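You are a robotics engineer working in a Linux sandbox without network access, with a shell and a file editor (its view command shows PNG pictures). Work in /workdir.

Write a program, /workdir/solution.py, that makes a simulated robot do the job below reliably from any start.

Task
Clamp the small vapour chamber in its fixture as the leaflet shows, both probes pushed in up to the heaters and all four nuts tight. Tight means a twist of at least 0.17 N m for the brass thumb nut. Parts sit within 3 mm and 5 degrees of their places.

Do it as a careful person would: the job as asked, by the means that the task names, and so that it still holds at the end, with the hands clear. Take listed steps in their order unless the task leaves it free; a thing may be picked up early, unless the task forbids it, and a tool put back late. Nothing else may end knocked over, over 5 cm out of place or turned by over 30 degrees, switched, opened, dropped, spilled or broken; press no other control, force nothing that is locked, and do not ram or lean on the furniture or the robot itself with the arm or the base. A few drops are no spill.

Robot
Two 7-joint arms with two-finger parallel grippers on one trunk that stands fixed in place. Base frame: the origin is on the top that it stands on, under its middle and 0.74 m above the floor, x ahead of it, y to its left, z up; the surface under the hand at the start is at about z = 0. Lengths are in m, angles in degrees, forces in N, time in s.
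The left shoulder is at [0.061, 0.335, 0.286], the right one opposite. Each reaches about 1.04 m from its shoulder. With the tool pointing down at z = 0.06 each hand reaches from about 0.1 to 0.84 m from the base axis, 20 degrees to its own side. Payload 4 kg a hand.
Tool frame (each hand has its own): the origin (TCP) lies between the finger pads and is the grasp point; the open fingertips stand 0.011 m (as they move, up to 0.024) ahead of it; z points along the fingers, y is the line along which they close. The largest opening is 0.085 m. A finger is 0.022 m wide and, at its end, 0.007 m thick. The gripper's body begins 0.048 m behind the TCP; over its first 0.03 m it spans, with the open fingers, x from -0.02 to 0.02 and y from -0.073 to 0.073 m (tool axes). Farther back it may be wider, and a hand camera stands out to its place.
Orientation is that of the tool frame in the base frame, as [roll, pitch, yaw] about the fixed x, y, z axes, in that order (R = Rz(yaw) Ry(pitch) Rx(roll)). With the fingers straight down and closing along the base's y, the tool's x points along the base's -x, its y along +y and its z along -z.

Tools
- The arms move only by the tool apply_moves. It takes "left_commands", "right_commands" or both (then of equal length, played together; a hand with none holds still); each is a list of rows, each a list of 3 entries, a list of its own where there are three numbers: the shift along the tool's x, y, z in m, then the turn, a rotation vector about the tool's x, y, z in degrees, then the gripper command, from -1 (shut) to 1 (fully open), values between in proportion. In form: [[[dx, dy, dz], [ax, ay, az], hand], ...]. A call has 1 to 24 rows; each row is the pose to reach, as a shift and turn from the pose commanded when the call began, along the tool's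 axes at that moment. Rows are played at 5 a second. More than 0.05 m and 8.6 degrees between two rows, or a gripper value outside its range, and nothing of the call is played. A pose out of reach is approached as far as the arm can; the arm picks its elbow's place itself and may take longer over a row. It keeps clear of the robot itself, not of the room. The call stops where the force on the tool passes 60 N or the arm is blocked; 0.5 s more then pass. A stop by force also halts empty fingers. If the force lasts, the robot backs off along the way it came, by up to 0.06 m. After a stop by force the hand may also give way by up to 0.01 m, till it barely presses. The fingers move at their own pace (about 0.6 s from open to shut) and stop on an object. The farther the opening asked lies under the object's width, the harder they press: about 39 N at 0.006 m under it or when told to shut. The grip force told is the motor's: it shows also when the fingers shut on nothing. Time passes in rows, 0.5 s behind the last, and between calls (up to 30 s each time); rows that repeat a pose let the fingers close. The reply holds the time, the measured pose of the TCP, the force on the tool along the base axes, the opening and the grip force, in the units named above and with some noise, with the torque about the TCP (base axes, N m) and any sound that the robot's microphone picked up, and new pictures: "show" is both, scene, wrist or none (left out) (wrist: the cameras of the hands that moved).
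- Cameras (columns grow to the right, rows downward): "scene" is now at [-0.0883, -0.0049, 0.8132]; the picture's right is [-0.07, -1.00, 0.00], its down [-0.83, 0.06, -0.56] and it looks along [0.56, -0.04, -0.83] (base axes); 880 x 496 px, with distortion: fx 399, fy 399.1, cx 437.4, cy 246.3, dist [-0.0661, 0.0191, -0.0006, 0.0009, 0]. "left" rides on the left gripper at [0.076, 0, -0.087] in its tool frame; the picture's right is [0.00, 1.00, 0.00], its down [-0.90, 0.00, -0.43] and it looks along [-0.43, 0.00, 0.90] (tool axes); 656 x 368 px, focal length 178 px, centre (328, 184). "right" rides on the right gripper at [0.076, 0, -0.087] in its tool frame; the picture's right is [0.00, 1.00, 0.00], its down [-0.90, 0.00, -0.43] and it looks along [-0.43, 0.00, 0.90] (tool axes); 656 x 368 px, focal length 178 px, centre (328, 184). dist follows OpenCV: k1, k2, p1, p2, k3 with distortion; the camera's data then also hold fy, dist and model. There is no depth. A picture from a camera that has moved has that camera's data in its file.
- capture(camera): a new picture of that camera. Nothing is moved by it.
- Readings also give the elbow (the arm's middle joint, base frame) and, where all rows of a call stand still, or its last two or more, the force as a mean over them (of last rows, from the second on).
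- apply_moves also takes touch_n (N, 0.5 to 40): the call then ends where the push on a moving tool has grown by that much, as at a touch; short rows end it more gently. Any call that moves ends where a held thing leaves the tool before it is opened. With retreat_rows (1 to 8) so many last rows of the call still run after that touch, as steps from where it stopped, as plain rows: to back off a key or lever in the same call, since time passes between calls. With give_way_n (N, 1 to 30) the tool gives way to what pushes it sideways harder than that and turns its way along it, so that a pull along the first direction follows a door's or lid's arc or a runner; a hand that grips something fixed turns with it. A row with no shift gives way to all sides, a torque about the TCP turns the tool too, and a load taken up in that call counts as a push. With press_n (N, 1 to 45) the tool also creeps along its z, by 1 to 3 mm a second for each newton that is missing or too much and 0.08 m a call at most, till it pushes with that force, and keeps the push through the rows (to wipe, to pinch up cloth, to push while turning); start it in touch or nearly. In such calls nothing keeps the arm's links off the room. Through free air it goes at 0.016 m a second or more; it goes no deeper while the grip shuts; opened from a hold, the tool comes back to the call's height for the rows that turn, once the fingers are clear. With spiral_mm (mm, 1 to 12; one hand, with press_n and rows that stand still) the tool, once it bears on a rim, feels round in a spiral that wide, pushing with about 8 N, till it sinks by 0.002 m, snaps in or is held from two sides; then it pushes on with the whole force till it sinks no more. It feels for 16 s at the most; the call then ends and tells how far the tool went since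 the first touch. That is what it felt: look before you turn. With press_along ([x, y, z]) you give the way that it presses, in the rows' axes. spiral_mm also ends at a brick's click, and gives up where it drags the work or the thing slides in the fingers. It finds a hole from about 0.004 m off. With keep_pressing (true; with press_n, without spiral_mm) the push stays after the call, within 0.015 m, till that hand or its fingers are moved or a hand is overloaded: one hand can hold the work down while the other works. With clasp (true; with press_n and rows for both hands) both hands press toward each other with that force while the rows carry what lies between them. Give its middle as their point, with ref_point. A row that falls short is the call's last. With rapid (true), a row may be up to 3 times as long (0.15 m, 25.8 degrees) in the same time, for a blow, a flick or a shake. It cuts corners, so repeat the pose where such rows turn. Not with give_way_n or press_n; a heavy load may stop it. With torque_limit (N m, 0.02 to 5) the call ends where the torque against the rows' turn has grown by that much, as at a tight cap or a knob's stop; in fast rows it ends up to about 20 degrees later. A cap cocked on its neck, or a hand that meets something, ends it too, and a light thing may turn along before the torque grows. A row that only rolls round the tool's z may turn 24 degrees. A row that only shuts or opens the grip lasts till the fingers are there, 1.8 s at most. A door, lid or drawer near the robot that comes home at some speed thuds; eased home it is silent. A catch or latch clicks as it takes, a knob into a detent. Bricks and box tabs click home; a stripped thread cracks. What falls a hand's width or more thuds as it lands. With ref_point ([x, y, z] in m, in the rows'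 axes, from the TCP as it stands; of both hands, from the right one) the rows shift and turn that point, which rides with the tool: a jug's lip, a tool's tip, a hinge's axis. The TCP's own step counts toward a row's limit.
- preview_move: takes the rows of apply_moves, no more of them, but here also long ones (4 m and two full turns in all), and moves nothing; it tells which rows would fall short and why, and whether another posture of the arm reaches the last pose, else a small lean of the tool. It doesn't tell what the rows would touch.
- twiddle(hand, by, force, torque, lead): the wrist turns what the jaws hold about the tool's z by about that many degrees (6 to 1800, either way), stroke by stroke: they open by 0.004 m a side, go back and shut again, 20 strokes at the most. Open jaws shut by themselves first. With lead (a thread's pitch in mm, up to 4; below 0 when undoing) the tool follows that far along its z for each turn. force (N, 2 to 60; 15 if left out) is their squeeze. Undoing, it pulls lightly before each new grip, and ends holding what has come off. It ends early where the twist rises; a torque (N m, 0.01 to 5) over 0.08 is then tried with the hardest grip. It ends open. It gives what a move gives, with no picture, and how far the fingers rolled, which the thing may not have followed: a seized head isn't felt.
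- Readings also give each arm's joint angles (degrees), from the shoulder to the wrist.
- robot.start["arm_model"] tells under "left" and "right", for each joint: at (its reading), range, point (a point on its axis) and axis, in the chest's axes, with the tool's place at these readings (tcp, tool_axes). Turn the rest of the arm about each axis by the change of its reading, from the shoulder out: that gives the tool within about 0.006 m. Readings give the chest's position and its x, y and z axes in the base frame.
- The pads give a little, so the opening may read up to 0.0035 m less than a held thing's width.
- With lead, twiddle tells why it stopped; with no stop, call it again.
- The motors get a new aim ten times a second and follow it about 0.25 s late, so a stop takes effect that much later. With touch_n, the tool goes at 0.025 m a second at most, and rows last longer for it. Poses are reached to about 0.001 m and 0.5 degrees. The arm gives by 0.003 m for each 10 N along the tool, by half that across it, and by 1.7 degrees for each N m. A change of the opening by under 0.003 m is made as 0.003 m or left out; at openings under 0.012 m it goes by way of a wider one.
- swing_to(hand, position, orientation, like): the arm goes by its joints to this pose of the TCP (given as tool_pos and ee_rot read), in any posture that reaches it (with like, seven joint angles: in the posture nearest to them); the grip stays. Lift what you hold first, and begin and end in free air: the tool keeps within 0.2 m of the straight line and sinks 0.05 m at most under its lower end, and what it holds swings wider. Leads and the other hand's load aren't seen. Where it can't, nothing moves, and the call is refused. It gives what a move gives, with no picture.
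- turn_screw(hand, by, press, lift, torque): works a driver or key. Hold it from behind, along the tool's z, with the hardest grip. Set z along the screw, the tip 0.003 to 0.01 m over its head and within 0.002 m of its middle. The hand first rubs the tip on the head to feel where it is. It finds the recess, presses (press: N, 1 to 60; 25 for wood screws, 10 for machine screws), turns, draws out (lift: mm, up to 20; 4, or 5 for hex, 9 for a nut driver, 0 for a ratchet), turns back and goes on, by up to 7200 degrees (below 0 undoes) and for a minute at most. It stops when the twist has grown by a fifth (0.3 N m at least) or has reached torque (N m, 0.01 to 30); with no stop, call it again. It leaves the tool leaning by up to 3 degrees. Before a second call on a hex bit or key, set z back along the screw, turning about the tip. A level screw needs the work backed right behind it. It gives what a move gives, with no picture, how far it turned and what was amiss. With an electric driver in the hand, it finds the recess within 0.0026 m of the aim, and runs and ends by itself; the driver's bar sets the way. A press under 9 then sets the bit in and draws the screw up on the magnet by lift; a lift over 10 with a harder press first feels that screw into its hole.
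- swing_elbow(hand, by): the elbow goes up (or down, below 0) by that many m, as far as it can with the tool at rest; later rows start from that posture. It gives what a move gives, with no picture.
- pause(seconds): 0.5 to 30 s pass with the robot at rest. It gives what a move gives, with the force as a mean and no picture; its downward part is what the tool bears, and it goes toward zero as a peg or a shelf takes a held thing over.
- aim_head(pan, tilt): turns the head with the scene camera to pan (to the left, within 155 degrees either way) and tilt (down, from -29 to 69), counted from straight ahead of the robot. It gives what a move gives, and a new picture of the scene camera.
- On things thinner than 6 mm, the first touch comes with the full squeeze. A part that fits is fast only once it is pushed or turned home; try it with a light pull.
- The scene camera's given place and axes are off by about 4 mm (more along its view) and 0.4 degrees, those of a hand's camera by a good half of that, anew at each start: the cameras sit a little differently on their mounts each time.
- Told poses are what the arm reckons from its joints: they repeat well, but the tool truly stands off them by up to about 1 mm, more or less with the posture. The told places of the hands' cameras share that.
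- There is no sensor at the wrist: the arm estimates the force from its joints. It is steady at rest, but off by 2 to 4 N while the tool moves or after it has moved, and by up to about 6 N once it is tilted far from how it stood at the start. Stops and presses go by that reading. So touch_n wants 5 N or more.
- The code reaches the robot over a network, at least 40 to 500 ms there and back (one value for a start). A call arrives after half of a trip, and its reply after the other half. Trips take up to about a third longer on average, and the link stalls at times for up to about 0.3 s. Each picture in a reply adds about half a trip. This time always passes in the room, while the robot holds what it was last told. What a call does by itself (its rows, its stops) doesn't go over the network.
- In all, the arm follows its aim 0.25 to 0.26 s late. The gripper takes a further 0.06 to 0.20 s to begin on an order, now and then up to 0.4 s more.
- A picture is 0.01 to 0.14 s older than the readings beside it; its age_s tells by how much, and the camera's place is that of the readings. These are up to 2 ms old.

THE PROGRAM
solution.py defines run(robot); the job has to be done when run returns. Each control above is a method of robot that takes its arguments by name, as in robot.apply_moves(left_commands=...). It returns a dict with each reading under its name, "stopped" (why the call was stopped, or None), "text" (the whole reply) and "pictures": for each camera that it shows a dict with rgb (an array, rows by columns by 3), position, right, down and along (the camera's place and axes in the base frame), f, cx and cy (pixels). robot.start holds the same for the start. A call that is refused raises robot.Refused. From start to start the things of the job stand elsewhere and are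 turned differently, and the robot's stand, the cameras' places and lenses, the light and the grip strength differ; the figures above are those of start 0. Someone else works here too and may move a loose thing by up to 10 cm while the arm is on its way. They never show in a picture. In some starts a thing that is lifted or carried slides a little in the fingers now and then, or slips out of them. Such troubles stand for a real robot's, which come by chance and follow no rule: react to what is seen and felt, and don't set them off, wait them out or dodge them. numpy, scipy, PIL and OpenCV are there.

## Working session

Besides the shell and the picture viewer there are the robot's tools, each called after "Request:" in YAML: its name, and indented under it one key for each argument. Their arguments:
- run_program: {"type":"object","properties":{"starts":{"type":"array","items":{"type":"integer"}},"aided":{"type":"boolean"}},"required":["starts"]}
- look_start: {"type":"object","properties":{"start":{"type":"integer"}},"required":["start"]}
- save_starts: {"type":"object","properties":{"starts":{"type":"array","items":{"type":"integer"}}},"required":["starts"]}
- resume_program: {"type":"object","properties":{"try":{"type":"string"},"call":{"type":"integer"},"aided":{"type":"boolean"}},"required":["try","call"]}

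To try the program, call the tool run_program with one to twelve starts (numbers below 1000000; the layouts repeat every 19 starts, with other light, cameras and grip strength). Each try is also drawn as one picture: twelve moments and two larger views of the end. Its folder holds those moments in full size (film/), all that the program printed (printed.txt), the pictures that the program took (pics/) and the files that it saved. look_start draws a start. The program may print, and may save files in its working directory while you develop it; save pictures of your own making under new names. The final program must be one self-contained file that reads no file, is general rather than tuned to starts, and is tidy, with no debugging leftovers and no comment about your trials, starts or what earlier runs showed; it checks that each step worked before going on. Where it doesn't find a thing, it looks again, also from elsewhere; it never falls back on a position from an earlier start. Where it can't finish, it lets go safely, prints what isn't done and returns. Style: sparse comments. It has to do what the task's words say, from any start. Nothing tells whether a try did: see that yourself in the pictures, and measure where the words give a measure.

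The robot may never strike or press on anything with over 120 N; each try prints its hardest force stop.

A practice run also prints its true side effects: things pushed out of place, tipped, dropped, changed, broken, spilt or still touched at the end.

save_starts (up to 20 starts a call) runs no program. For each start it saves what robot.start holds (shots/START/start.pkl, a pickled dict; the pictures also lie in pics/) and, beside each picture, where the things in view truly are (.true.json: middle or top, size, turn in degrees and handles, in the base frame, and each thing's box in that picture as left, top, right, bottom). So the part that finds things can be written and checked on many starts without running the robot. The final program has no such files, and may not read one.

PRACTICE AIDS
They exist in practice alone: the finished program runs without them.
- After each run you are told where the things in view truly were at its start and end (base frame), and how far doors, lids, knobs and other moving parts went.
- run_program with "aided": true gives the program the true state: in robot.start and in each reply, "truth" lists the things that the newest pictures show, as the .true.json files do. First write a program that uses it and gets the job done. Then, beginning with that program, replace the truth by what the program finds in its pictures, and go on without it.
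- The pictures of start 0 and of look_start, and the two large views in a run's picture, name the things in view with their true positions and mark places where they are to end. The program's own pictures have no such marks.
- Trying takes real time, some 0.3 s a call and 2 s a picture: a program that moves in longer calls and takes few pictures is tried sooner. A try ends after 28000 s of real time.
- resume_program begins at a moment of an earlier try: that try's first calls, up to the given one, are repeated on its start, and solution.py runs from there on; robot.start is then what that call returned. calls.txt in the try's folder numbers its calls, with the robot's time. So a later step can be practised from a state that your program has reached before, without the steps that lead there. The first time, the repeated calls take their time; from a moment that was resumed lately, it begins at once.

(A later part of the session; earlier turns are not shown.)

```bash
cd /workdir; cat src/f_job.py
```

```text
# ---------------------------------------------------------------- the job

TWISTS = (0.3, 0.3, 0.26, 0.23, 0.2, 0.18)
PATIENCE = 36
DETOUR, HOPELESS = 10, 48
FEELERS = 9
STUDY_SIGHTS = ((-0.25, 0), (0.1, 0.65), (-0.3, -0.7))


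class Plan:
    """An arm takes a part from pick to place: the seat of the step, or without a step a spot on the mat."""

    def __init__(self, cost, arm, part, grasp, pick, place, step=None):
        self.cost, self.arm, self.part, self.grasp = cost, arm, part, grasp
        self.pick, self.place, self.step = pick, place, step
        self.held = inv(grasp.offset)
        self.entered, self.route, self.short = False, [], 0.0


class Job:
    def __init__(self, robot):
        self.robot = robot
        self.arms = [Arm(robot, side) for side in ("left", "right")]
        self.active, self.bench = None, None
        self.fixtures = {}
        self.disturbed, self.jammed, self.resorts = False, None, []

    # ------------------------------------------------------------ getting about

    def room(self, arm, without=None):
        other = self.arms[arm is self.arms[0]]
        pose = other.home if other is self.active else other.aim
        boxes = np.r_[pose @ hand(WIDEST), other.limbs(pose), other.column]
        return np.r_[boxes, self.bench.room(without)] if self.bench else boxes

    def route(self, arm, start, goal, opening, load, without=None):
        """A way that is free and that the robot's own preview passes."""
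        found = routes(arm, start, goal, opening, load, self.room(arm, without))
        return next((poses for poses in itertools.islice(found, 5) if arm.reaches(poses)), None)

    def go(self, arm, goal, route=None):
        """Takes an arm through free air to a pose. The other arm goes home first."""
        if self.active not in (arm, None):
            self.park()
        self.active = arm
        if arm in self.fixtures:
            self.bench.fixture = self.fixtures[arm]
        route = route or self.route(arm, arm.aim, goal, round(arm.holding or arm.opening), arm.load)
        if route is None and not arm.holding and self.straighten(arm):
            route = self.route(arm, arm.aim, goal, round(arm.opening), NO_BOXES)
        arrived = route is not None and arm.fly(route, self.bench.room() if self.bench else NO_BOXES)
        arm.check_load()
        if not arrived:
            arm.shunned.append(goal)
            raise Trouble(f"the {arm.side} arm " + ("was stopped on its way" if route else "finds no way"))
        if norm((arm.aim - arm.pose)[:3, 3]) > 1.5:
            arm.settle(goal, 1)

    def straighten(self, arm):
        """Rises above everything and swings home into a plain posture."""
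        outward = arm.aim[:2, 3] - arm.shoulder[:2]
        above = tool(*(arm.shoulder[:2] + 460 * outward / norm(outward)), SAFE_HEIGHT, yaw_of(arm.aim))
        for high in (arm.home, above, at_height(arm.aim, SAFE_HEIGHT)):
            route = self.route(arm, arm.aim, high, round(arm.opening), NO_BOXES)
            if route and arm.fly(route, self.bench.room() if self.bench else NO_BOXES):
                arm.swing(arm.home)
                return True
        return False

    def park(self):
        arm = self.active
        if arm:
            self.go(arm, arm.home)
            if arm.joints[1] < 0 or max(abs(arm.joints[2]), abs(arm.joints[4])) > 60:
                arm.swing(arm.home)
        self.active = None

    # ------------------------------------------------------------ looking

    def scene(self, pan=None, tilt=None):
        self.park()
        reply = self.robot.capture(camera="scene") if pan is None else self.robot.aim_head(pan=pan, tilt=tilt)
        return View(reply["pictures"]["scene"], np.concatenate([arm.pose @ hand(WIDEST) for arm in self.arms]))

    def look_at(self, arm, spot, height, sight=STUDY_SIGHTS[0], unlike=()):
        """A picture of a spot from so high above it, with the hand turned otherwise than in the given views."""
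        poses = [pose for pose in vantages(arm, spot, height, sight, self.room(arm))
                 if all(abs(wrap(yaw_of(pose) - yaw_of(view.tool))) > 75 for view in unlike)]
        arm.opening = WIDEST
        for pose in poses[:9:3]:
            with contextlib.suppress(Trouble):
                self.go(arm, pose)
                return arm.look()
        raise Trouble(f"the {arm.side} hand cannot look there")

    def views_of(self, spot, height, sights):
        """Pictures of a spot along these lines of sight, by whichever hand gets there."""
        for arm in sorted(self.arms, key=lambda a: abs(norm((a.shoulder - spot)[:2]) - 480) - 120 * (a is self.active)):
            views = []
            for sight in sights:
                with contextlib.suppress(Trouble):
                    views.append(self.look_at(arm, spot, height, sight))
            if len(views) >= min(2, len(sights)):
                return views
        return []

    def survey(self):
        for arm in self.arms:
            arm.move(at_height(arm.aim, SAFE_HEIGHT))
        for arm in self.arms:
            self.go(arm, arm.home)
        for aim in ((), (0, 60), (-35, 55), (35, 55), (0, 42)):
            scene = self.scene(*aim)
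            fixture, sure = find_fixture(scene)
            leaflet, plain = find_leaflet(scene, fixture)
            if sure < 0.45 or plain < 0.07:
                continue
            self.bench = Bench(fixture, leaflet, [(0, 0)] + [arm.shoulder[:2] for arm in self.arms])
            self.bench.note(scene)
            for arm in self.arms * 2:
                with contextlib.suppress(Trouble):
                    if arm not in self.fixtures:
                        self.gauge(arm)
            if self.fixtures:
                self.fixtures = dict.fromkeys(self.arms, self.bench.fixture) | self.fixtures
                return
        raise Trouble("the fixture is not to be found")

    def gauge(self, arm):
        """Measures the fixture with this arm's own camera, from three sides."""
        pose, views = self.bench.fixture, []
        for height in (300, 220, 220):
            views.append(self.look_at(arm, apply(pose, -23 * X), height, unlike=views))
            if len(views) == 1:
                guesses = [pose @ frame(yaw=a) for a in (-3, -1.5, 0, 1.5, 3)]
                pose = fit(PLATE, best_match(PLATE, guesses, lattice(30, 2), views[0]), views)
        pose = fit(PLATE, pose, views, (3, 3, 1, 0, 0, 2), reach=2)
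        if np.mean([support(PLATE, pose, view) for view in views[1:]]) < 0.49:
            raise Trouble("the fixture cannot be measured")
        self.bench.fixture = self.fixtures[arm] = pose
        self.bench.leaflet = fit(LEAFLET, self.bench.leaflet, views, (10, 10, 0, 0, 0, 2), reach=6)
        for view in views:
            self.bench.note(view)

    def glance(self, spot, height=260):
        for view in self.views_of(spot * (1, 1, 0), height, STUDY_SIGHTS[:1]):
            self.bench.note(view)

    def locate(self, kind, spot):
        """Studies from several sides where a part lies near a spot, and how."""
        bench, best, views = self.bench, Part(kind, frame(), 0.25), []
        for _ in range(2):
            fresh = self.views_of(np.r_[spot[:2], 40 * bench.on_fixture(spot, 40)], 170 + norm(SHAPES[kind].half), STUDY_SIGHTS)
            views += fresh
            part = bench.study(kind, spot, fresh) if fresh else None
            if part is None or part.score < 0.15:
                break
            best = part if part.score > best.score - 0.1 * best.studied else best
            if norm((part.spot - spot)[:2]) < 70:
                break
            spot = part.spot
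        if best.studied:
            bench.add(best)
            if best.score > 0.45:
                bench.duds = [(other, where) for other, where in bench.duds if norm(where - best.spot) > 30]
        for view in views:
            bench.note(view)
        for step in bench.open_steps(kind) if kind != "nut" else ():
            out = bench.standing_out(best, step) if best.score > 0.4 else None
            seated = out < 1.3 if out is not None else kind == "heater" and bench.sits(step, views)
            if seated and step is not self.jammed and (kind == "probe" or self.press(step)):
                bench.forget(Part(kind, bench.seat(step)))
                bench.done.append(step)

    def follow(self, clue):
        """Looks closely at what may be a part, and takes it for none if it still does not show as one."""
        bench = self.bench
        for look, *where in ((self.glance, clue.spot, 200), (self.locate, clue.kind, clue.spot)):
            look(*where)
            merits = [p.merit for p in bench.candidates(clue.kind) if p.overlaps(clue)]
            if not merits or max(merits) > 0.15:
                return
        bench.duds += [(clue.kind, clue.spot)] * 2

    def search(self, kind, last=None):
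        """The loose parts of a kind; looks further and further afield till one is known."""
        bench, wanted = self.bench, len(self.bench.open_steps(kind))
        looks = [(self.glance, last, 280)] if last is not None else []
        looks += [(lambda *aim: bench.note(self.scene(*aim)), *aim) for aim in ((0, 60), (-35, 62), (35, 62), (0, 45))]
        spots = [apply(bench.fixture, (x, y, 0)) for y in (330, -330, 0) for x in (-200, 100)]
        spots = [spot for spot in spots if bench.open_mat(spot)]
        looks += [(self.glance, spot) for spot in spots]
        looks += [(self.locate, kind, spot) for spot in [apply(bench.fixture, -23 * X)] + spots]
        for look, *where in looks + [(lambda: None,)]:
            for clue in bench.candidates(kind)[:4]:
                if clue in bench.loose and -0.35 < bench.trust(clue) <= bench.trust(bench.candidates(kind)[0]) < 0.15:
                    self.follow(clue)
            parts = [p for p in bench.candidates(kind) if bench.trust(p) >= 0.15]
            if parts or len(bench.open_steps(kind)) < wanted:
                return parts[:len(bench.open_steps(kind))]
            look(*where)
        bench.duds = []
        raise Trouble(f"no {kind} is to be found")

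    def audit(self):
        """Looks whether what a knock could unseat is still in its seat, and if not, where it has gone."""
        bench = self.bench
        views = self.views_of(apply(bench.fixture, (-23, 0, 40)), 200, STUDY_SIGHTS) if bench.exposed() else []
        amiss = [step for step in bench.exposed()
                 if bench.sits(step, views) is False or step.kind in ("heater", "chamber") and not self.press(step)]
        for step in amiss:
            print(f"The {step.name} is not found in its seat.")
            bench.done.remove(step)
            self.locate(step.kind, bench.seat(step)[:3, 3])
        self.disturbed = False

    # ------------------------------------------------------------ planning

    def plan(self, part, step):
        """The best way to seat a part, or else to set it down where it can be taken anew."""
        plan = None
        for other in self.bench.open_steps(step.kind):
            if other is not self.jammed and (start := self.bench.entry(part, other)) is not None:
                plan = self.plan_on(part, other, start)
        if plan is None and part.kind == step.kind and part.upright and part.on_mat and gap(part.boxes, self.bench.room(part)) > -1:
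            plan = self.plan_direct(part, step, fine_grasps(part.kind), part)
        if plan and plan.cost < DETOUR + 6 or self.bench.pins_cradle(part):
            return plan
        relay = self.plan_relay(part)
        return relay if plan is None or relay and relay.cost + DETOUR / 2 < plan.cost else plan

    def plan_direct(self, part, step, grasps, without):
        plans = []
        for arm, grasp in itertools.product(self.arms, grasps):
            room = self.room(arm, without)
            picks = options(arm, part.kind, part.pose, grasp, grasp.opening, room)
            puts = options(arm, part.kind, self.bench.seat(step), grasp, grasp.release, room) if picks else []
            for (a, pick), (b, place) in itertools.product(picks, puts):
                spin = abs(arm.roll(pick @ grasp.offset) - arm.roll(place @ grasp.offset))
                plans.append(Plan(a + b + spin / 200 + (arm is not self.active), arm, part, grasp, pick, place, step))
        return min(plans, key=lambda p: p.cost, default=None)

    def plan_on(self, part, step, start):
        """A way to take hold of a part that has entered its seat, to bring it home."""
        seat = self.bench.seat(step)
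        plans = [Plan(cost + (arm is not self.active), arm, part, grasp, pick, nearest_twin(part.kind, seat, pick), step)
                 for arm, grasp in itertools.product(self.arms, fine_grasps(part.kind))
                 for cost, pick in options(arm, part.kind, start, grasp, grasp.release, self.room(arm, part))]
        for plan in plans:
            plan.entered = True
        return min(plans, key=lambda p: p.cost, default=None)

    def places(self, part, stance):
        """Poses on the mat for a part in that stance, such that the work can go on from there. No spot is tried twice running."""
        spots = (spot for spot in self.bench.free_spots(part) if all(norm((spot - other)[:2]) > 70 for other in self.resorts[-4:]))
        for spot in itertools.islice(spots, 0, None, 4):
            for yaw in range(0, SYMMETRY[part.kind] or 1 if stance[2, 2] > 0.99 else 360, 45):
                place = frame(*spot, yaw) @ frame(z=rest_height(part.kind, stance)) @ stance
                if self.bench.has_room(part, place) and self.handy(Part(part.kind, place), part):
                    yield place

    def handy(self, part, without):
        """Whether a part could be fitted from where it is, or be stood up from there, or will tip over by itself."""
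        if part.upright:
            return self.plan_direct(part, self.bench.open_steps(part.kind)[0], fine_grasps(part.kind)[:2], without)
        rooms = {arm: self.room(arm, without) for arm in self.arms}
        return not part.on_mat or any(strain(arm, pick @ grasp.offset, grasp.opening, room) < 25
                                      for _, grasp, pick in turnings(part, np.eye(4))[:24] for arm, room in rooms.items())

    def plan_relay(self, part):
        """A way to move a part to a better spot: upright if that can be done in one go, or else nearer to that."""
        kind, best, bound = part.kind, None, HOPELESS
        halfway = [frame(roll=90)] if kind in ("heater", "sleeve", "nut") else [frame(pitch=a) for a in (60, -60) if part.pose[2, 2] < 0]
        for stance in [np.eye(4)] + halfway:
            places = list(itertools.islice(self.places(part, stance), 16))
            rooms = {arm: self.room(arm, part) for arm in self.arms}
            for least, grasp, pick in turnings(part, stance):
                if bound < least + 8:
                    break
                for arm, room in rooms.items():
                    cost = grasp.cost + strain(arm, pick @ grasp.offset, grasp.opening, room) + (arm is not self.active)
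< truncated lines 284-313 >
...s:
                return None
            parts.sort(key=lambda p: norm(p.spot - (bench.seat(step)[:3, 3] if last is None else last)) - 300 * bench.trust(p))
            sure = [part for part in parts if part.studied or part.upright and part.on_mat]
            plan = next(filter(None, (self.plan(part, step) for part in sure)), None)
            part = plan.part if plan else parts[0]
            last = part.spot
            if plan:
                arm, before = plan.arm, bench.fixture
                arm.opening = min(WIDEST, max(55, plan.grasp.width + 30))
                try:
                    self.go(arm, backed(plan.pick @ plan.grasp.offset, STAND_OFF))
                except Trouble as trouble:
                    print(f"Trying otherwise: {trouble}.")
                    continue
                if plan.step:
                    plan.place = bench.fixture @ inv(before) @ plan.place
                view = arm.look()
                seen = [p for p in bench.note(view) if p.kind == part.kind and p.overlaps(part) and p.sure]
                if part.studied and bench.on_fixture(part.spot, 25) and not part.gone(view):
                    seen = [part]
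                if seen and self.agrees(plan, seen[0], view):
                    return plan
                if seen or part.gone(view):
                    continue
            elif part.studied and (part.score > 0.35 or bench.doubts(part)):
                self.nudge(part)
            bench.duds += [(part.kind, part.spot)] * (part in sure)
            bench.forget(part)
            self.locate(part.kind, part.spot)
        self.start_afresh()
        raise Trouble(f"no {step.kind} can be taken")

    def start_afresh(self):
        """Forgets the false sightings and the poses and spots that did not work."""
        self.bench.duds, self.jammed, self.resorts = [], None, []
        for arm in self.arms:
            arm.shunned = []

    def nudge(self, part):
        """Draws a part that cannot be taken where it lies a little way along."""
        ways = [(*stroke, arm) for arm in self.arms for stroke in strokes(arm, part, self.room(arm, part), self.bench.gain)]
        if not ways:
            return
        _, start, end, arm = min(ways, key=lambda way: way[0])
        arm.opening, self.disturbed = 0, self.disturbed or self.bench.on_fixture(part.spot, 40)
        arm.shunned.append(end)
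        self.go(arm, backed(start, STAND_OFF))
        arm.move(backed(start, 10), 8)
        arm.feel(backed(start, -5), 6)
        stroke = between(arm.aim, moved(arm.aim, (end - start)[:3, 3]), 3)
        arm.play(stroke, press_n=5, press_along=(-arm.aim[2, :3]).tolist(), give_way_n=10)
        arm.move(backed(arm.aim, STAND_OFF), 12)

    def agrees(self, plan, part, view):
        """Whether the plan suits a part as it is seen now; if so, the plan is brought up to date."""
        arm, kind, grasp = plan.arm, part.kind, plan.grasp
        if part.on_mat:
            pose = moved(part.pose, turn=np.degrees(np.cross(nearest_up(kind, part.pose), Z)))
            pose = at_height(pose, self.bench.fixture[2, 3] + rest_height(kind, pose))
            part.pose = fit(part.shape, pose, [view], steady(kind, pose), 1.5)
        self.bench.add(part)
        pose = part.pose
        if plan.entered:
            out = self.bench.standing_out(part, plan.step)
            pose = pose if out is None else moved(plan.place, out * self.bench.way(plan.step))
        pick = nearest_twin(kind, pose, plan.pick)
        if distance(pick, plan.pick) > 8 or norm(turn_between(pick, plan.pick)) > 12:
            return False
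        plan.part, plan.pick = part, pick
        goal = pick @ grasp.offset
        if strain(arm, goal, grasp.release if plan.entered else grasp.opening, self.room(arm, part)) == np.inf:
            arm.shunned.append(goal)
            return False
        if not plan.entered:
            plan.route = self.route(arm, moved(goal, LIFT * Z), self.hover(plan), grasp.width, plan.held @ part.shape.boxes, part)
        if plan.route is None or not arm.reaches([goal, plan.place @ grasp.offset][:1 + plan.entered]):
            arm.shunned += [goal, plan.place @ grasp.offset]
            return False
        return True

    def take(self, plan):
        arm, grasp, kind = plan.arm, plan.grasp, plan.part.kind
        goal = plan.pick @ grasp.offset
        self.bench.forget(plan.part)
        arm.opening = grasp.release if plan.entered else grasp.opening
        arm.move(backed(goal, STAND_OFF - 8), 8)
        arm.feel(goal, 12)
        if norm((arm.pose - goal)[:3, 3]) > 3:
            arm.shunned.append(goal)
            raise Trouble(f"the fingers met something above the {kind}")
        arm.settle(goal, 0.7)
        plan.held[[0, 2], 3] = (inv(arm.pose) @ plan.pick)[[0, 2], 3]
        arm.grip(grasp.width - 14 if grasp.width > 30 else 0)
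        if not -3.5 < arm.width - grasp.width < 2 and (plan.step or abs(arm.width - grasp.width) > 6):
            arm.shunned.append(goal)
            raise Trouble(f"the fingers closed to {arm.width:.0f} mm on the {kind}")
        arm.load, arm.holding = plan.held @ plan.part.shape.boxes, arm.width
        self.check_hold(plan)

    def carry(self, plan):
        """Lifts the held part gently, so as not to force one that is caught, and takes it over its place."""
        arm, start = plan.arm, plan.arm.aim
        rising = list(itertools.takewhile(lambda pose: distance(pose, start) < 0.1, plan.route[:-1]))
        free = arm.move(rising[-1] if rising else moved(start, LIFT * Z), 5, touch_n=20)
        arm.check_load()
        if not free:
            arm.drop_load()
            arm.shunned.append(start)
            raise Trouble(f"the {plan.part.kind} is caught")
        self.go(arm, self.hover(plan), plan.route[len(rising):-1] + [self.hover(plan)])

    def check_hold(self, plan):
        """Looks how the part sits between the fingers."""
        view, shape = plan.arm.look(), plan.part.shape
        plan.arm.check_load()
        seen = inv(view.tool) @ fit(shape, view.tool @ plan.held, [view], (3, 1, 0, 0, 0, 0), 2, view.tool[:3, :3])
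        plan.held[0, 3] += 0.4 * (seen - plan.held)[0, 3]

    def push(self, plan, aside=(0, 0, 0)):
        """Feels the held part home, and tells whether it has entered its seat."""
        arm, way = plan.arm, self.bench.way(plan.step)
        goal = moved(plan.place @ inv(plan.held), plan.step.thread * way + aside)
        if (arm.pose - goal)[:3, 3] @ way > -1:
            arm.feel(moved(goal, -3 * way), 8, 3.8)
        arm.check_load()
        plan.short = (arm.pose - goal)[:3, 3] @ way
        return plan.short < (1.5 if plan.step.thread else min(6, plan.step.depth / 2))

    def insert(self, plan):
        """Puts the held part into its seat; where it does not enter, a little to one side or the other."""
        arm, step = plan.arm, plan.step
        way, goal = self.bench.way(step), plan.place @ inv(plan.held)
        if plan.entered and self.bench.standing_out(plan.part, step) is None:
            arm.feel(moved(goal, way * ((arm.aim - goal)[:3, 3] @ way)), 20)
        if plan.entered and self.push(plan):
            return
        across = self.bench.fixture[:3, 1] if step.kind == "probe" else np.cross(plan.place[:3, :3] @ plan.held[1, :3], way)
        for a, b in ((0, 0), (1.2, 0), (-1.2, 0), (0, 1), (0, -1)):
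            if a or b or plan.entered:
                arm.feel(moved(arm.aim, way * ((self.hover(plan) - arm.aim)[:3, 3] @ way)), 20)
            self.check_hold(plan)
            aside = a * across + b * np.cross(way, across)
            arm.settle(moved(plan.place @ inv(plan.held), way * (step.depth + 1.5) + aside))
            if self.push(plan, aside):
                return
        arm.feel(moved(arm.aim, way * ((self.hover(plan) - arm.aim)[:3, 3] @ way)), 20)
        arm.shunned.append(plan.place @ plan.grasp.offset)
        raise Trouble(f"the {step.name} does not go in")

    def press(self, step):
        """Presses on a part in its seat with the fingertips, and tells whether it is down, as far as that can be felt."""
        top = corners(SHAPES[step.kind].boxes)[..., 2].max() + tips(FEELERS)
        ways = [(self.fixtures[arm] @ step.seat @ tool(0, 0, top, yaw), arm) for arm in self.arms for yaw in range(0, 360, 45)]
        costs = [strain(arm, backed(pose, 5), FEELERS, self.room(arm)) + 3 * (arm is not self.active)
                 + abs(wrap(yaw_of(pose) - yaw_of(arm.aim))) / 90 for pose, arm in ways]
        if min(costs) == np.inf:
            return True
        pose, arm = ways[np.argmin(costs)]
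        arm.opening = FEELERS
        self.go(arm, backed(pose, STAND_OFF))
        arm.move(backed(pose, 12), 10)
        arm.feel(backed(pose, -5), 7)
        high = (arm.pose - pose)[2, 3]
        arm.move(backed(pose, STAND_OFF), 12)
        if high > 1.5:
            self.jammed = step
        return -3.5 < high <= 1.5

    def screw(self, plan):
        """Runs a nut down its stud till it is tight. Where the fingers slip before the full twist, a lesser one must show.

        Near the seat the turns are short, so that slipping fingers do not wind the wrist round.
        """
        arm, seat = plan.arm, plan.place @ inv(plan.held)
        arm.drop_load()
        thread = (arm.pose - seat)[2, 3]
        twists = TWISTS[:1] * round(thread / 3) + TWISTS
        for by, twist in [(900, TWISTS[0])] * int(thread / 3) + [(120, twist) for twist in twists for _ in range(3)]:
            if arm.twiddle(by, twist):
                return
            if arm.width < plan.grasp.width:
                break
            thread = max(0, thread - arm.reply["fingers rolled"] * PITCH / 360)
            arm.settle(moved(seat, thread * Z, wrap(yaw_of(arm.pose) - yaw_of(seat)) * Z), 0.7)
        raise Trouble(f"the {plan.step.name} does not get tight")

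    def set_down(self, plan):
        arm = plan.arm
        arm.feel(moved(plan.place @ inv(plan.held), -6 * Z), 7)
        arm.check_load()
        self.let_go(arm, max(plan.grasp.opening, arm.width + 10))
        self.resorts.append(plan.place[:3, 3])
        if plan.part.studied:
            self.locate(plan.part.kind, plan.place[:3, 3])
        else:
            self.bench.add(Part(plan.part.kind, plan.place, 0.6))

    def let_go(self, arm, opening):
        arm.drop_load()
        arm.grip(min(WIDEST, opening))
        arm.feel(backed(arm.aim, 12), 20)
        arm.move(backed(arm.aim, STAND_OFF - 12), 12)

    def put_aside(self, plan):
        """Sets the held part down on the mat, or failing that on what is under it."""
        arm, part = plan.arm, Part(plan.part.kind, plan.arm.pose @ plan.held, studied=True)
        stance = np.eye(4) if plan.step else frame(yaw=-yaw_of(plan.place)) @ moved(plan.place, -plan.place[:3, 3])
        places = list(itertools.islice(self.places(part, stance), 16))
        plan.part, plan.step = part, None
        for _ in range(3):
            plan.place = self.best_place(arm, part, part.pose, plan.grasp, places)[1]
            with contextlib.suppress(Trouble):
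                if arm.holding and plan.place is not None:
                    self.go(arm, self.hover(plan))
                    return self.set_down(plan)
        if arm.holding:
            arm.feel(moved(arm.aim, -part.spot[2] * Z), 7)
        self.release(plan)

    def release(self, plan):
        """Gets the hand clear of a part that it has lost or missed, and finds the part again."""
        arm = plan.arm
        spot = (arm.pose @ plan.held)[:3, 3]
        self.disturbed |= self.bench.on_fixture(spot, 40)
        self.let_go(arm, max(arm.opening, arm.width + 5))
        self.locate(plan.part.kind, spot)

    def do(self, step):
        """Moves one part: into its seat, or to where it can be taken better."""
        plan = self.approach(step)
        if plan is None:
            return
        arm, step = plan.arm, plan.step
        if self.bench.on_fixture(plan.part.spot, 15) and not plan.entered:
            self.disturbed, self.jammed = True, None
        try:
            self.take(plan)
            if not plan.entered:
                self.carry(plan)
            if not step:
                return self.set_down(plan)
            self.insert(plan)
            if step.thread:
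                self.screw(plan)
        except Trouble as trouble:
            print(f"Trying again: {trouble}.")
            self.disturbed |= self.bench.on_fixture(arm.pose[:3, 3])
            return self.put_aside(plan) if arm.holding else self.release(plan)
        self.let_go(arm, max(plan.grasp.release, arm.opening))
        if self.bench.sits(step, [arm.look()]) and self.is_home(plan):
            self.bench.done.append(step)
        else:
            self.locate(step.kind, plan.place[:3, 3])

    def is_home(self, plan):
        """Whether a part was felt to go all the way in. After a second grip that says less, and the fingertips are asked."""
        if plan.step.kind == "probe":
            return -2.9 < plan.short < (3 if plan.entered else 1.5)
        return bool(plan.step.thread) or abs(plan.short) < 1.5 and not plan.entered or self.press(plan.step)

    def build(self):
        """Works through the open steps in their order, as long as there is headway."""
        bench, tries = self.bench, collections.Counter()
        while steps := bench.open_steps():
            tries[steps[0]] += 1
            if tries[steps[0]] > PATIENCE:
                raise Trouble(f"the {steps[0].name} does not get into its seat")
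            try:
                if self.disturbed and not bench.strays():
                    self.audit()
                else:
                    self.do(steps[0])
            except Trouble as trouble:
                print(f"Trying again: {trouble}.")
                tries[steps[0]] += PATIENCE // 4
            if steps[0] in bench.done:
                self.start_afresh()

    def retighten(self):
        """Goes round the nuts twice more, since each one that is drawn down may ease the others."""
        for step in [step for step in STEPS if step.thread] * 2:
            self.bench.done.remove(step)
            self.bench.add(Part(step.kind, self.bench.seat(step), 0.5, studied=True))
            self.build()

    def work(self):
        self.survey()
        self.build()
        self.retighten()
        self.audit()
        self.build()
        self.bench.done = [step for step in STEPS if not step.thread or self.press(step)]
        if self.bench.open_steps():
            raise Trouble("the stack stands too high")


def run(robot):
    job = Job(robot)
    try:
        job.work()
        print("The stack is built and clamped.")
    except Trouble as trouble:
        steps = job.bench.open_steps() if job.bench else STEPS
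        print(f"Not finished, since {trouble}. Not done: {', '.join(step.name for step in steps)}.")
    with contextlib.suppress(Trouble):
        job.park()
```

```bash
cd /workdir; sed -n 134,153p runs/060_start702/trace.txt | cut -c1-220; echo; sed -n 228,243p runs/060_start703/trace.txt | cut -c1-220; echo; sed -n 78,112p runs/060_start712/trace.txt | cut -c1-260
```

```text
 591 1767.5 insert nut 4 [-0.3  0.1  0.1 -0.1 -0.1  0.3] 
 592 1780.5   . twiddle the twist at the wrist rose to the torque asked for {'fingers rolled': 22.0, 'strokes': 2} [0.3421, -0.1524, 0.1082] [0.6, 0.7, -1.9] [-0.03, -0.01, -0.05] 0.0373
 592 1780.5 screw . 
 605 1793.6 sits probe 1 False 
 605 1793.6 PRINT The probe 1 is not found in its seat.
 614 1802.5 study probe [296.  -70.   20.2] F[-54.  20.  19.]t1 s0.67 TRUTH [-49. -20.  20.]t0 [-55.  20.  20.]t0 cpu3
 614 1802.5 audit  -> None cpu4
 614 1802.5 plan <R c3.4 probe[290.7 -69.6  19.3] y-0 t1 s0.67 p1.0S w16 t0,0 probe 1 ENTERED> 
 622 1816.1 take w16.0 held [ 0.5 -0.  -0.2  0.   0.   0. ] j[ 63.  33.  20. 126. -27.  24. -22.] 
 623 1817.8 insert probe 1 [ 0.2 -0.2 -0.1 -0.   0.2  0.3] 
 632 1830.4 feel [-0.2 -0.2 -5.1 -0.  -0.2 -0.3] F[1.0, 1.2, -1.9] 
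 633 1832.2 press nut 1 True ('r', np.float64(0.1), [1.0, 1.2, -1.9]) work
 638 1839.4 feel [ 0.5 -0.4 -5.2 -0.1  0.2  0.1] F[0.0, -0.3, -1.4] 
 639 1841.1 press nut 2 True ('r', np.float64(0.2), [0.0, -0.3, -1.4]) work
 644 1848.2 feel [-0.6  0.2 -5.1 -0.1  0.2  0.1] F[-0.9, 0.7, -1.1] 
 645 1849.9 press nut 3 True ('r', np.float64(0.1), [-0.9, 0.7, -1.1]) work
 650 1857.0 feel [-0.2  0.  -5.1 -0.1  0.2  0.1] F[-0.9, 0.3, -1.6] 
 651 1858.8 press nut 4 True ('r', np.float64(0.1), [-0.9, 0.3, -1.6]) work
 651 1858.8 PRINT The stack is built and clamped.
 653 1863.3 END cpu 84

1217 2798.4   . twiddle the twist at the wrist rose to the torque asked for {'fingers rolled': 11.0, 'strokes': 2} [0.4489, -0.0426, 0.1091] [0.9, -1.8, -0.9] [0.17, 0.0, 0.14] 0.0375
1217 2798.4 screw . 
1234 2816.4 sits probe 1 False 
1234 2816.4 PRINT The probe 1 is not found in its seat.
1248 2832.3 study probe [530.4   4.3  20.8] F[-49.  21.  20.]t0 s0.52 TRUTH [-49.  21.  19.]t0 [-49. -20.  19.]t0 cpu4
1248 2832.3 audit  -> None cpu5
1254 2846.7 feel [ 0.4  0.4 -4.5  0.1  0.1  0. ] F[-0.2, -3.0, 7.3] 
1255 2848.8 press nut 1 True ('r', np.float64(-0.5), [-0.2, -3.0, 7.3]) work
1261 2857.4 feel [ 0.1 -0.  -4.5  0.1  0.1  0. ] F[1.1, -2.5, -0.2] 
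1262 2859.4 press nut 2 True ('r', np.float64(-0.5), [1.1, -2.5, -0.2]) work
1268 2868.1 feel [-0.2  0.1 -4.4 -0.  -0.   0. ] F[2.1, -2.6, 0.7] 
1269 2870.2 press nut 3 True ('r', np.float64(-0.6), [2.1, -2.6, 0.7]) work
1275 2879.0 feel [-0.4  0.1 -4.4 -0.  -0.   0. ] F[2.4, -2.3, 1.0] 
1276 2881.1 press nut 4 True ('r', np.float64(-0.6), [2.4, -2.3, 1.0]) work
1276 2881.1 PRINT The stack is built and clamped.
1279 2887.3 END cpu 191

 555 1045.3 take w24.8 held [0.1 0.  0.1 0.  0.  0. ] j[ 37.  38.  -4. 114.   5.  28. -30.] 
 559 1051.2   . apply_moves stopped in row 3 (right hand): the held thing left the tool; the commanded pose is now the measured one {} [0.3926, -0.091, 0.0994] [0.7, 0.4, -0.1] [0.02, 0.02, -0.05] 0.0
 559 1051.2 TROUBLE in go the part has slipped out of the fingers
 559 1051.2 PRINT Trying again: the part has slipped out of the fingers.
 575 1066.6 study nut [392.6 -91.   78.5] F[ 131. -112.   11.]t41 s0.39 TRUTH [  47. -281.    9.]t0 [ 127. -109.   15.]t129 [-28.  63.  88.]t0 cpu12
 595 1099.2 study nut [ 397.2 -200.2   11.4] F[ 131. -110.   11.]t42 s0.55 TRUTH [  47. -281.    9.]t0 [ 127. -109.   15.]t129 cpu4
 612 1120.8 audit  -> None 
 612 1120.8 plan <R c14.9 nut[ 400.4 -199.7   11.4] y-253 t42 s0.63 p1.1S w25 t34,8 via[ 359.2 -136.5    8.9]y90t0> cpu5
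 625 1142.3 agrees False nut[ 398.5 -200.6   11.4] y-256 t42 s0.66 p1.0S 
 625 1142.3 plan <R c14.6 nut[ 398.5 -200.6   11.4] y-256 t42 s0.66 p1.0S w25 t28,15 via[ 359.2 -136.5    8.9]y-90t0> cpu6
 648 1177.4 take w25.2 held [0.3 0.  0.2 0.  0.  0. ] j[ 30.  47. -11. 104.  31.  56.  40.] 
 676 1210.2 study nut [ 359.2 -136.5    8.9] F[  69. -150.    9.]t179 s0.79 TRUTH  cpu4
 676 1210.2 set_down . cpu5
 676 1210.2 plan <R c19.0 nut[ 359.4 -138.8    9.1] y63 t1 s0.79 p1.0S w25 t61,30 via[329.3 -46.4  12.8]y90t90> cpu6
 690 1239.3 take w23.6 held [-0.   0.  -0.5  0.   0.   0. ] j[  75.   62.    5.  102. -138.  -68.   16.] 
 702 1258.7 feel [-4.3 -0.4 -7.  -0.1 -0.   0.3] F[1.8, -0.4, -0.3] 
 725 1282.8 study nut [329.3 -46.4  12.8] F[ -25. -179.   12.]t90 s0.83 TRUTH [  47. -281.    9.]t0 [ -24. -178.   13.]t90 cpu5
 725 1282.8 set_down . cpu6
 725 1282.8 plan <R c17.7 nut[331.9 -45.7  12.8] y87 t90 s0.72 p1.0S w25 t30,60 via[299.4  73.6   8.9]y-75t0> cpu5
 737 1308.4 take w24.5 held [-0.5  0.   0.9  0.  -0.   0. ] j[ 50.  54. -17.  89.  30.  69.  10.] 
 747 1326.7 TROUBLE in go the right arm was stopped on its way
 747 1326.7 PRINT Trying again: the right arm was stopped on its way.
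 758 1345.2 feel [ 6.8 -0.2 -3.2  0.2  0.6 -0.1] F[2.4, -0.3, -0.8] 
 781 1372.6 study nut [359.4  43.5   8.9] F[-114. -152.    9.]t0 s0.89 TRUTH [-236.  -80.    9.]t0 [-114. -151.    9.]t0 cpu5
 781 1372.6 set_down . cpu6
 781 1372.6 put_aside . cpu12
 781 1372.6 plan <L c5.3 nut[358.3  45.6   8.9] y-47 t0 s0.90 p1.1S w25 t0,0 nut 2> 
 798 1403.8 take w23.9 held [0.  0.  0.2 0.  0.  0. ] j[ 46.  38.   4. 113.  -5.  28. -37.] 
 800 1411.7   . apply_moves INJECTED end: left the tool {} [0.448, -0.0989, 0.1278] [0.3, 2.0, 0.4] [-0.38, -0.01, 0.26] 0.0
 800 1411.7 TROUBLE in go the part has slipped out of the fingers
 800 1411.7 PRINT Trying again: the part has slipped out of the fingers.
 812 1423.7 study nut [448.  -98.9 107. ] F[   9. -105.    9.]t177 s0.73 TRUTH [   8. -105.    9.]t180 [-28.  62.  88.]t0 cpu5
 812 1423.7 plan <L c26.6 nut[405.3 -79.2   9.4] y-188 t3 s0.73 p1.0S w25 t48,45 via[479.4 102.6  12.8]y45t90> cpu5
 822 1450.7 take w24.8 held [ 0.   0.  -0.1  0.  -0.   0. ] j[74. 57. -3. 92. 60. 58. 37.] 
 827 1461.8 feel [ 5.7  0.9 -4.5 -0.2  0.3  0.1] F[0.0, 1.0, 1.9] 
```

```bash
cd /workdir; cat src/e_bench.py
```

```text
# ---------------------------------------------------------------- the bench

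class Step:
    """A part's seat in the fixture, how far it goes in from which side, and how much of that is thread."""

    def __init__(self, name, kind, seat, depth, way=Z, thread=0.0):
        self.name, self.kind, self.seat, self.depth, self.way, self.thread = name, kind, seat, depth, way, thread


STEPS = ([Step("cradle", "cradle", frame(0, 0, 21, 90), 35.5)]
         + [Step(f"heater {n}", "heater", frame(0, y, 29.5), 12) for n, y in enumerate(POCKETS, 1)]
         + [Step(f"probe {n}", "probe", frame(-74, y, 20.3), 16, -X) for n, y in enumerate(POCKETS, 1)]
         + [Step("chamber", "chamber", frame(0, 0, 43.25, -90), 6.5), Step("heat sink", "sink", frame(0, 0, 49, 90), 43)]
         + [Step(f"sleeve {n}", "sleeve", frame(x, y, 66), 35) for n, (x, y) in enumerate(STUDS, 1)]
         + [Step(f"nut {n}", "nut", frame(x, y, 87.5), 9, thread=6.5) for n, (x, y) in enumerate(STUDS, 1)])
RIDING = frame(z=2.7, pitch=-10)
COVERS = {"heater": "chamber", "probe": None, "chamber": "sink", "sleeve": "nut"}


class Bench:
    """What is known of the bench: the fixture, the leaflet, the loose parts and the steps that are done."""

    def __init__(self, fixture, leaflet, columns):
        self.fixture, self.leaflet, self.columns = fixture, leaflet, columns
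        self.loose, self.done, self.duds = [], [], []
        self.cells = apply(fixture, lattice(480, 10))
        self.bare = np.zeros(len(self.cells), bool)

    def open_steps(self, kind=None):
        return [step for step in STEPS if step not in self.done and kind in (None, step.kind)]

    def exposed(self):
        """The steps that a mishap could undo: their parts show, with nothing on top."""
        kinds = {step.kind for step in self.done}
        return [step for step in self.done[::-1] if step.kind in COVERS and COVERS[step.kind] not in kinds]

    def seat(self, step):
        return self.fixture @ step.seat

    def way(self, step):
        return self.fixture[:3, :3] @ step.way

    def fitted(self, steps):
        return np.concatenate([NO_BOXES] + [self.seat(step) @ SHAPES[step.kind].boxes for step in steps])

    def room(self, without=None):
        parts = [p for kind in NEEDED for n, p in enumerate(self.candidates(kind))
                 if p is not without and (p.sure or p.score > 0.25 and n < len(self.open_steps(kind)))]
        return np.concatenate([self.fixture @ np.r_[PLATE.boxes, REST, BESIDE], self.fitted(self.done),
                               self.leaflet @ LEAFLET.boxes] + [p.boxes for p in parts])

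    def on_fixture(self, spots, margin=0.0):
        x, y, _ = np.moveaxis(np.abs(apply(inv(self.fixture @ frame(-23)), spots)), -1, 0)
        return (x < 75 + margin) & (y < 90 + margin) | (x < 14) & (y < 116)

    def on_bench(self, spots):
        """Whether spots lie on the bench, before the leaflet and clear of the robot."""
        x, y, _ = np.moveaxis(apply(inv(self.leaflet), spots), -1, 0)
        behind = (x > 210) | (x > 20) & (abs(y) < 205)
        x, y, _ = np.moveaxis(apply(inv(self.fixture), spots), -1, 0)
        apart = norm(spots[..., None, :2] - self.columns, axis=-1).min(-1)
        return ~behind & (x > -440) & (abs(y) < BENCH_EDGE - 15) & (apart > 62)

    def open_mat(self, spot):
        return self.on_bench(spot) and not self.on_fixture(spot)

    def ground(self, spots):
        """How high the things reach that a part at these spots may lie on."""
        return np.select([self.on_fixture(spots, 20), self.on_bench(spots)], [STUD_TOP, 20], -np.inf)

    def note(self, view):
        """Brings the list of loose parts up to date with a picture, and tells which of them it shows."""
        known = view.cover(np.r_[view.screens, self.fixture @ PLATE.boxes[:2], self.fixture @ REST[:1]]) > 0
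        view = view.behind(self.fixture @ PLATE.boxes[:1], self.fitted(self.done), self.leaflet @ LEAFLET.boxes[:1])
        self.bare |= view.sees(self.cells) & view.has("mat", self.cells)
        found = [seen_again(p, view) for p in self.loose
                 if view.sees(p.spot[None])[0] and view.pixel(p.spot) < CLOSE and not self.on_fixture(p.spot, 15)]
        for kind in NEEDED:
            for spot, yaw in proposals(view, kind, known & (COLOUR[kind] in ("pale", "black"))) if self.open_steps(kind) else ():
                if self.open_mat(spot) and view.pixel(spot) < 3.5 and view.sees(spot[None] * (1, 1, 2))[0]:
                    found.append(recognise(kind, spot, yaw, view))
        found = sifted(p for p in found if p.studied or p.kind == "chamber" or gap(p.boxes[:1], self.fixture @ REST) > -1)
        self.loose = [old for old in self.loose if not old.gone(view)
                      and not any(old.overlaps(new) and new.merit + 0.1 > old.merit for new in found)]
        self.loose += [new for new in found if not any(new.overlaps(old) for old in self.loose)]
        return found

    def add(self, part):
        self.forget(part)
        self.loose.append(part)

    def forget(self, part):
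        self.loose = [p for p in self.loose if not p.overlaps(part) or p.kind != part.kind and p.sure]

    def doubts(self, part):
        """How often such a part was seen in that place before, to no avail."""
        return sum(kind == part.kind and norm(spot - part.spot) < 30 for kind, spot in self.duds)

    def trust(self, part):
        return part.merit - 0.3 * self.doubts(part)

    def candidates(self, kind):
        """The loose parts of a kind, the surest first."""
        return sorted((p for p in self.loose if p.kind == kind), key=lambda p: -self.trust(p))

    def strays(self):
        """The parts that lie astray on the fixture, the topmost first."""
        parts = [p for p in self.loose if p.studied and self.on_fixture(p.spot, 15) and self.trust(p) > 0]
        return sorted(parts, key=lambda p: -p.spot[2])

    def standing_out(self, part, step):
        """How far a part that has entered a seat still stands out of it; None if it has not entered.

        Deep in its seat a part cannot lie askew, so there more is put down to the pictures.
        """
        seat, way = self.seat(step), self.way(step)
        offset = part.spot - seat[:3, 3]
        out = offset @ way
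        turn = norm(turn_between(nearest_twin(part.kind, part.pose, seat), seat))
        askew = max(turn / (7 if SYMMETRY[part.kind] else 12), norm(offset - out * way) / 2.5, -out / 3)
        deep = out < step.depth - 20
        return out if part.kind == step.kind and out < step.depth + 1 and askew < 1 + deep else None

    def entry(self, part, step):
        """The pose of a part that has entered a seat, or None. Only a probe can lie aslant in it."""
        seat, out = self.seat(step), self.standing_out(part, step)
        if out is not None:
            return moved(seat, out * self.way(step))
        aside = apply(inv(seat) @ part.pose, PROBE_TIP * X)[1]
        return part.pose if part.kind == step.kind and self.pins_cradle(part) and abs(aside) < 10 else None

    def pins_cradle(self, part):
        """Whether a part is a probe with its needle inside the cradle, which would come along if it were lifted."""
        x, y, z = apply(inv(self.fixture) @ part.pose, PROBE_TIP * X)
        return part.kind == "probe" and STEPS[0] in self.done and abs(x) < 21 and abs(y) < 30 and 13 < z < 27

    def gain(self, part, shift, free):
        """The worth of a shift that leaves a part so much room. A probe in the cradle belongs in line, a far part nearer."""
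        if self.pins_cradle(part):
            return -2 * min(norm(apply(self.seat(step), 3 * X) - part.spot - shift) for step in self.open_steps(part.kind))
        inward = self.fixture[:3, 3] - part.spot
        return min(free, 20) - 0.05 * norm(shift) + (norm(inward) > 300) * shift @ inward / norm(inward)

    def study(self, kind, spot, views):
        """The part of this kind that the views show near a spot, apart from the things that are known."""
        parts = [p for other in NEEDED for p in self.candidates(other)[:len(self.open_steps(other)) - (other == kind)]
                 if p.sure and (other != kind or p.on_mat and norm(p.spot - spot) > 15)]
        things = [(p.boxes, p.kind) for p in parts] + [(self.fitted([step]), step.kind) for step in self.done]
        things = [(boxes, "shiny" if other in (*SHINY, kind) else COLOUR[other]) for boxes, other in things]
        things += [(self.fixture @ PLATE.boxes[:2], "pale"), (self.fixture @ np.r_[PLATE.screens, REST], "shiny"),
                   (self.leaflet @ LEAFLET.boxes[:1], "shiny"), (TRUNK, "shiny")]
        boxes, looks = np.concatenate([boxes for boxes, _ in things]), [look for boxes, look in things for _ in boxes]
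        blots = [blot(kind, view, boxes, looks) for view in views]
        screens = self.fitted(self.done), self.fixture @ np.r_[PLATE.boxes[:1], PLATE.screens], self.leaflet @ LEAFLET.boxes[:1]
        views = [view.behind(*screens) for view in views]
        seats = [moved(self.seat(step), out * self.way(step)) @ (RIDING if self.rides(step, views) else np.eye(4))
                 for step in self.open_steps(kind) for out in np.arange(0, step.depth, 2.5)]
        return study(kind, spot, views, blots, seats * int(self.on_fixture(spot, 60)),
                     np.r_[boxes, self.fixture[None] @ box((-900, 900), (-900, 900), (-50, 0))], self.ground)

    def rides(self, step, views):
        """Whether the needle of a probe shows on top of the cradle, where it should run inside."""
        strip = apply(self.seat(step), lattice(1, 0.25, 3 * X, 2.5 * Y) + (53.5, 0, 10.5))
        bare = [(view.has("red", strip) | view.has("copper", strip)).mean() for view in views if view.sees(strip).all()]
        return step.kind == "probe" and max(bare, default=1) < 0.8

    def sits(self, step, views):
        """Whether pictures show the part in its seat; None if they cannot tell."""
        seat, shape = self.seat(step), SHAPES[step.kind]
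        later = self.fitted(s for s in self.done if STEPS.index(s) > STEPS.index(step))
        views = [view.behind(later, *(part.boxes for part in self.strays())) for view in views]
        views = [view for view in views if view.sees(upper_face(step.kind, seat)).mean() > 0.6]
        if not views:
            return None
        poses = [fit(shape, moved(seat, out * self.way(step)), views, (1.5, 1.5, 1.5 * (len(views) > 1), 0, 0, 1.5), 2)
                 for out in ((0, 3, 6, 9) if step.kind == "probe" and len(views) > 1 else (0,))]
        pose = max(poses, key=lambda p: sum(support(shape, p, view) for view in views))
        out = (pose - seat)[:3, 3] @ self.way(step)
        edges = max(support(shape, pose, view) for view in views)
        colour = np.mean([coloured(step.kind, pose, view) for view in views])
        cradle = np.mean([view.has("red", upper_face(step.kind, pose)).mean() for view in views]) > 0.7
        return bool(edges > {"heater": 0.12, "sleeve": 0.45}.get(step.kind, 0.3) and colour > 0.55 and norm((pose - seat)[:3, 3]) < 3.8
                    and not (step.kind == "heater" and cradle or step.kind == "probe" and out > 2.6 or self.rides(step, views)))

    def free_spots(self, part):
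        """Spots of mat where there may be room for a part, those on its way to the fixture first."""
        room, size = self.room(part), part.shape.half[:2].min() + 28
        spots = [apply(self.fixture, s) for s in lattice(360, 30) - 23 * X if -200 < s[0] < 100]
        for spot in sorted(spots, key=lambda s: norm(s - part.spot) + 1.3 * norm(s - self.fixture[:3, 3])):
            if self.open_mat(spot) and gap(frame(*spot)[None] @ box((-size, size), (-size, size), (0, 30)), room) > 5:
                yield spot

    def has_room(self, part, place):
        """Whether a part in that place would lie apart from other things, on what has been seen to be bare mat."""
        under = norm((self.cells - place[:3, 3])[:, :2], axis=1) < norm(part.shape.half[:2]) + 15
        return self.bare[under].mean() > 0.9 and gap(place @ part.shape.boxes, self.room(part)) > 18
```

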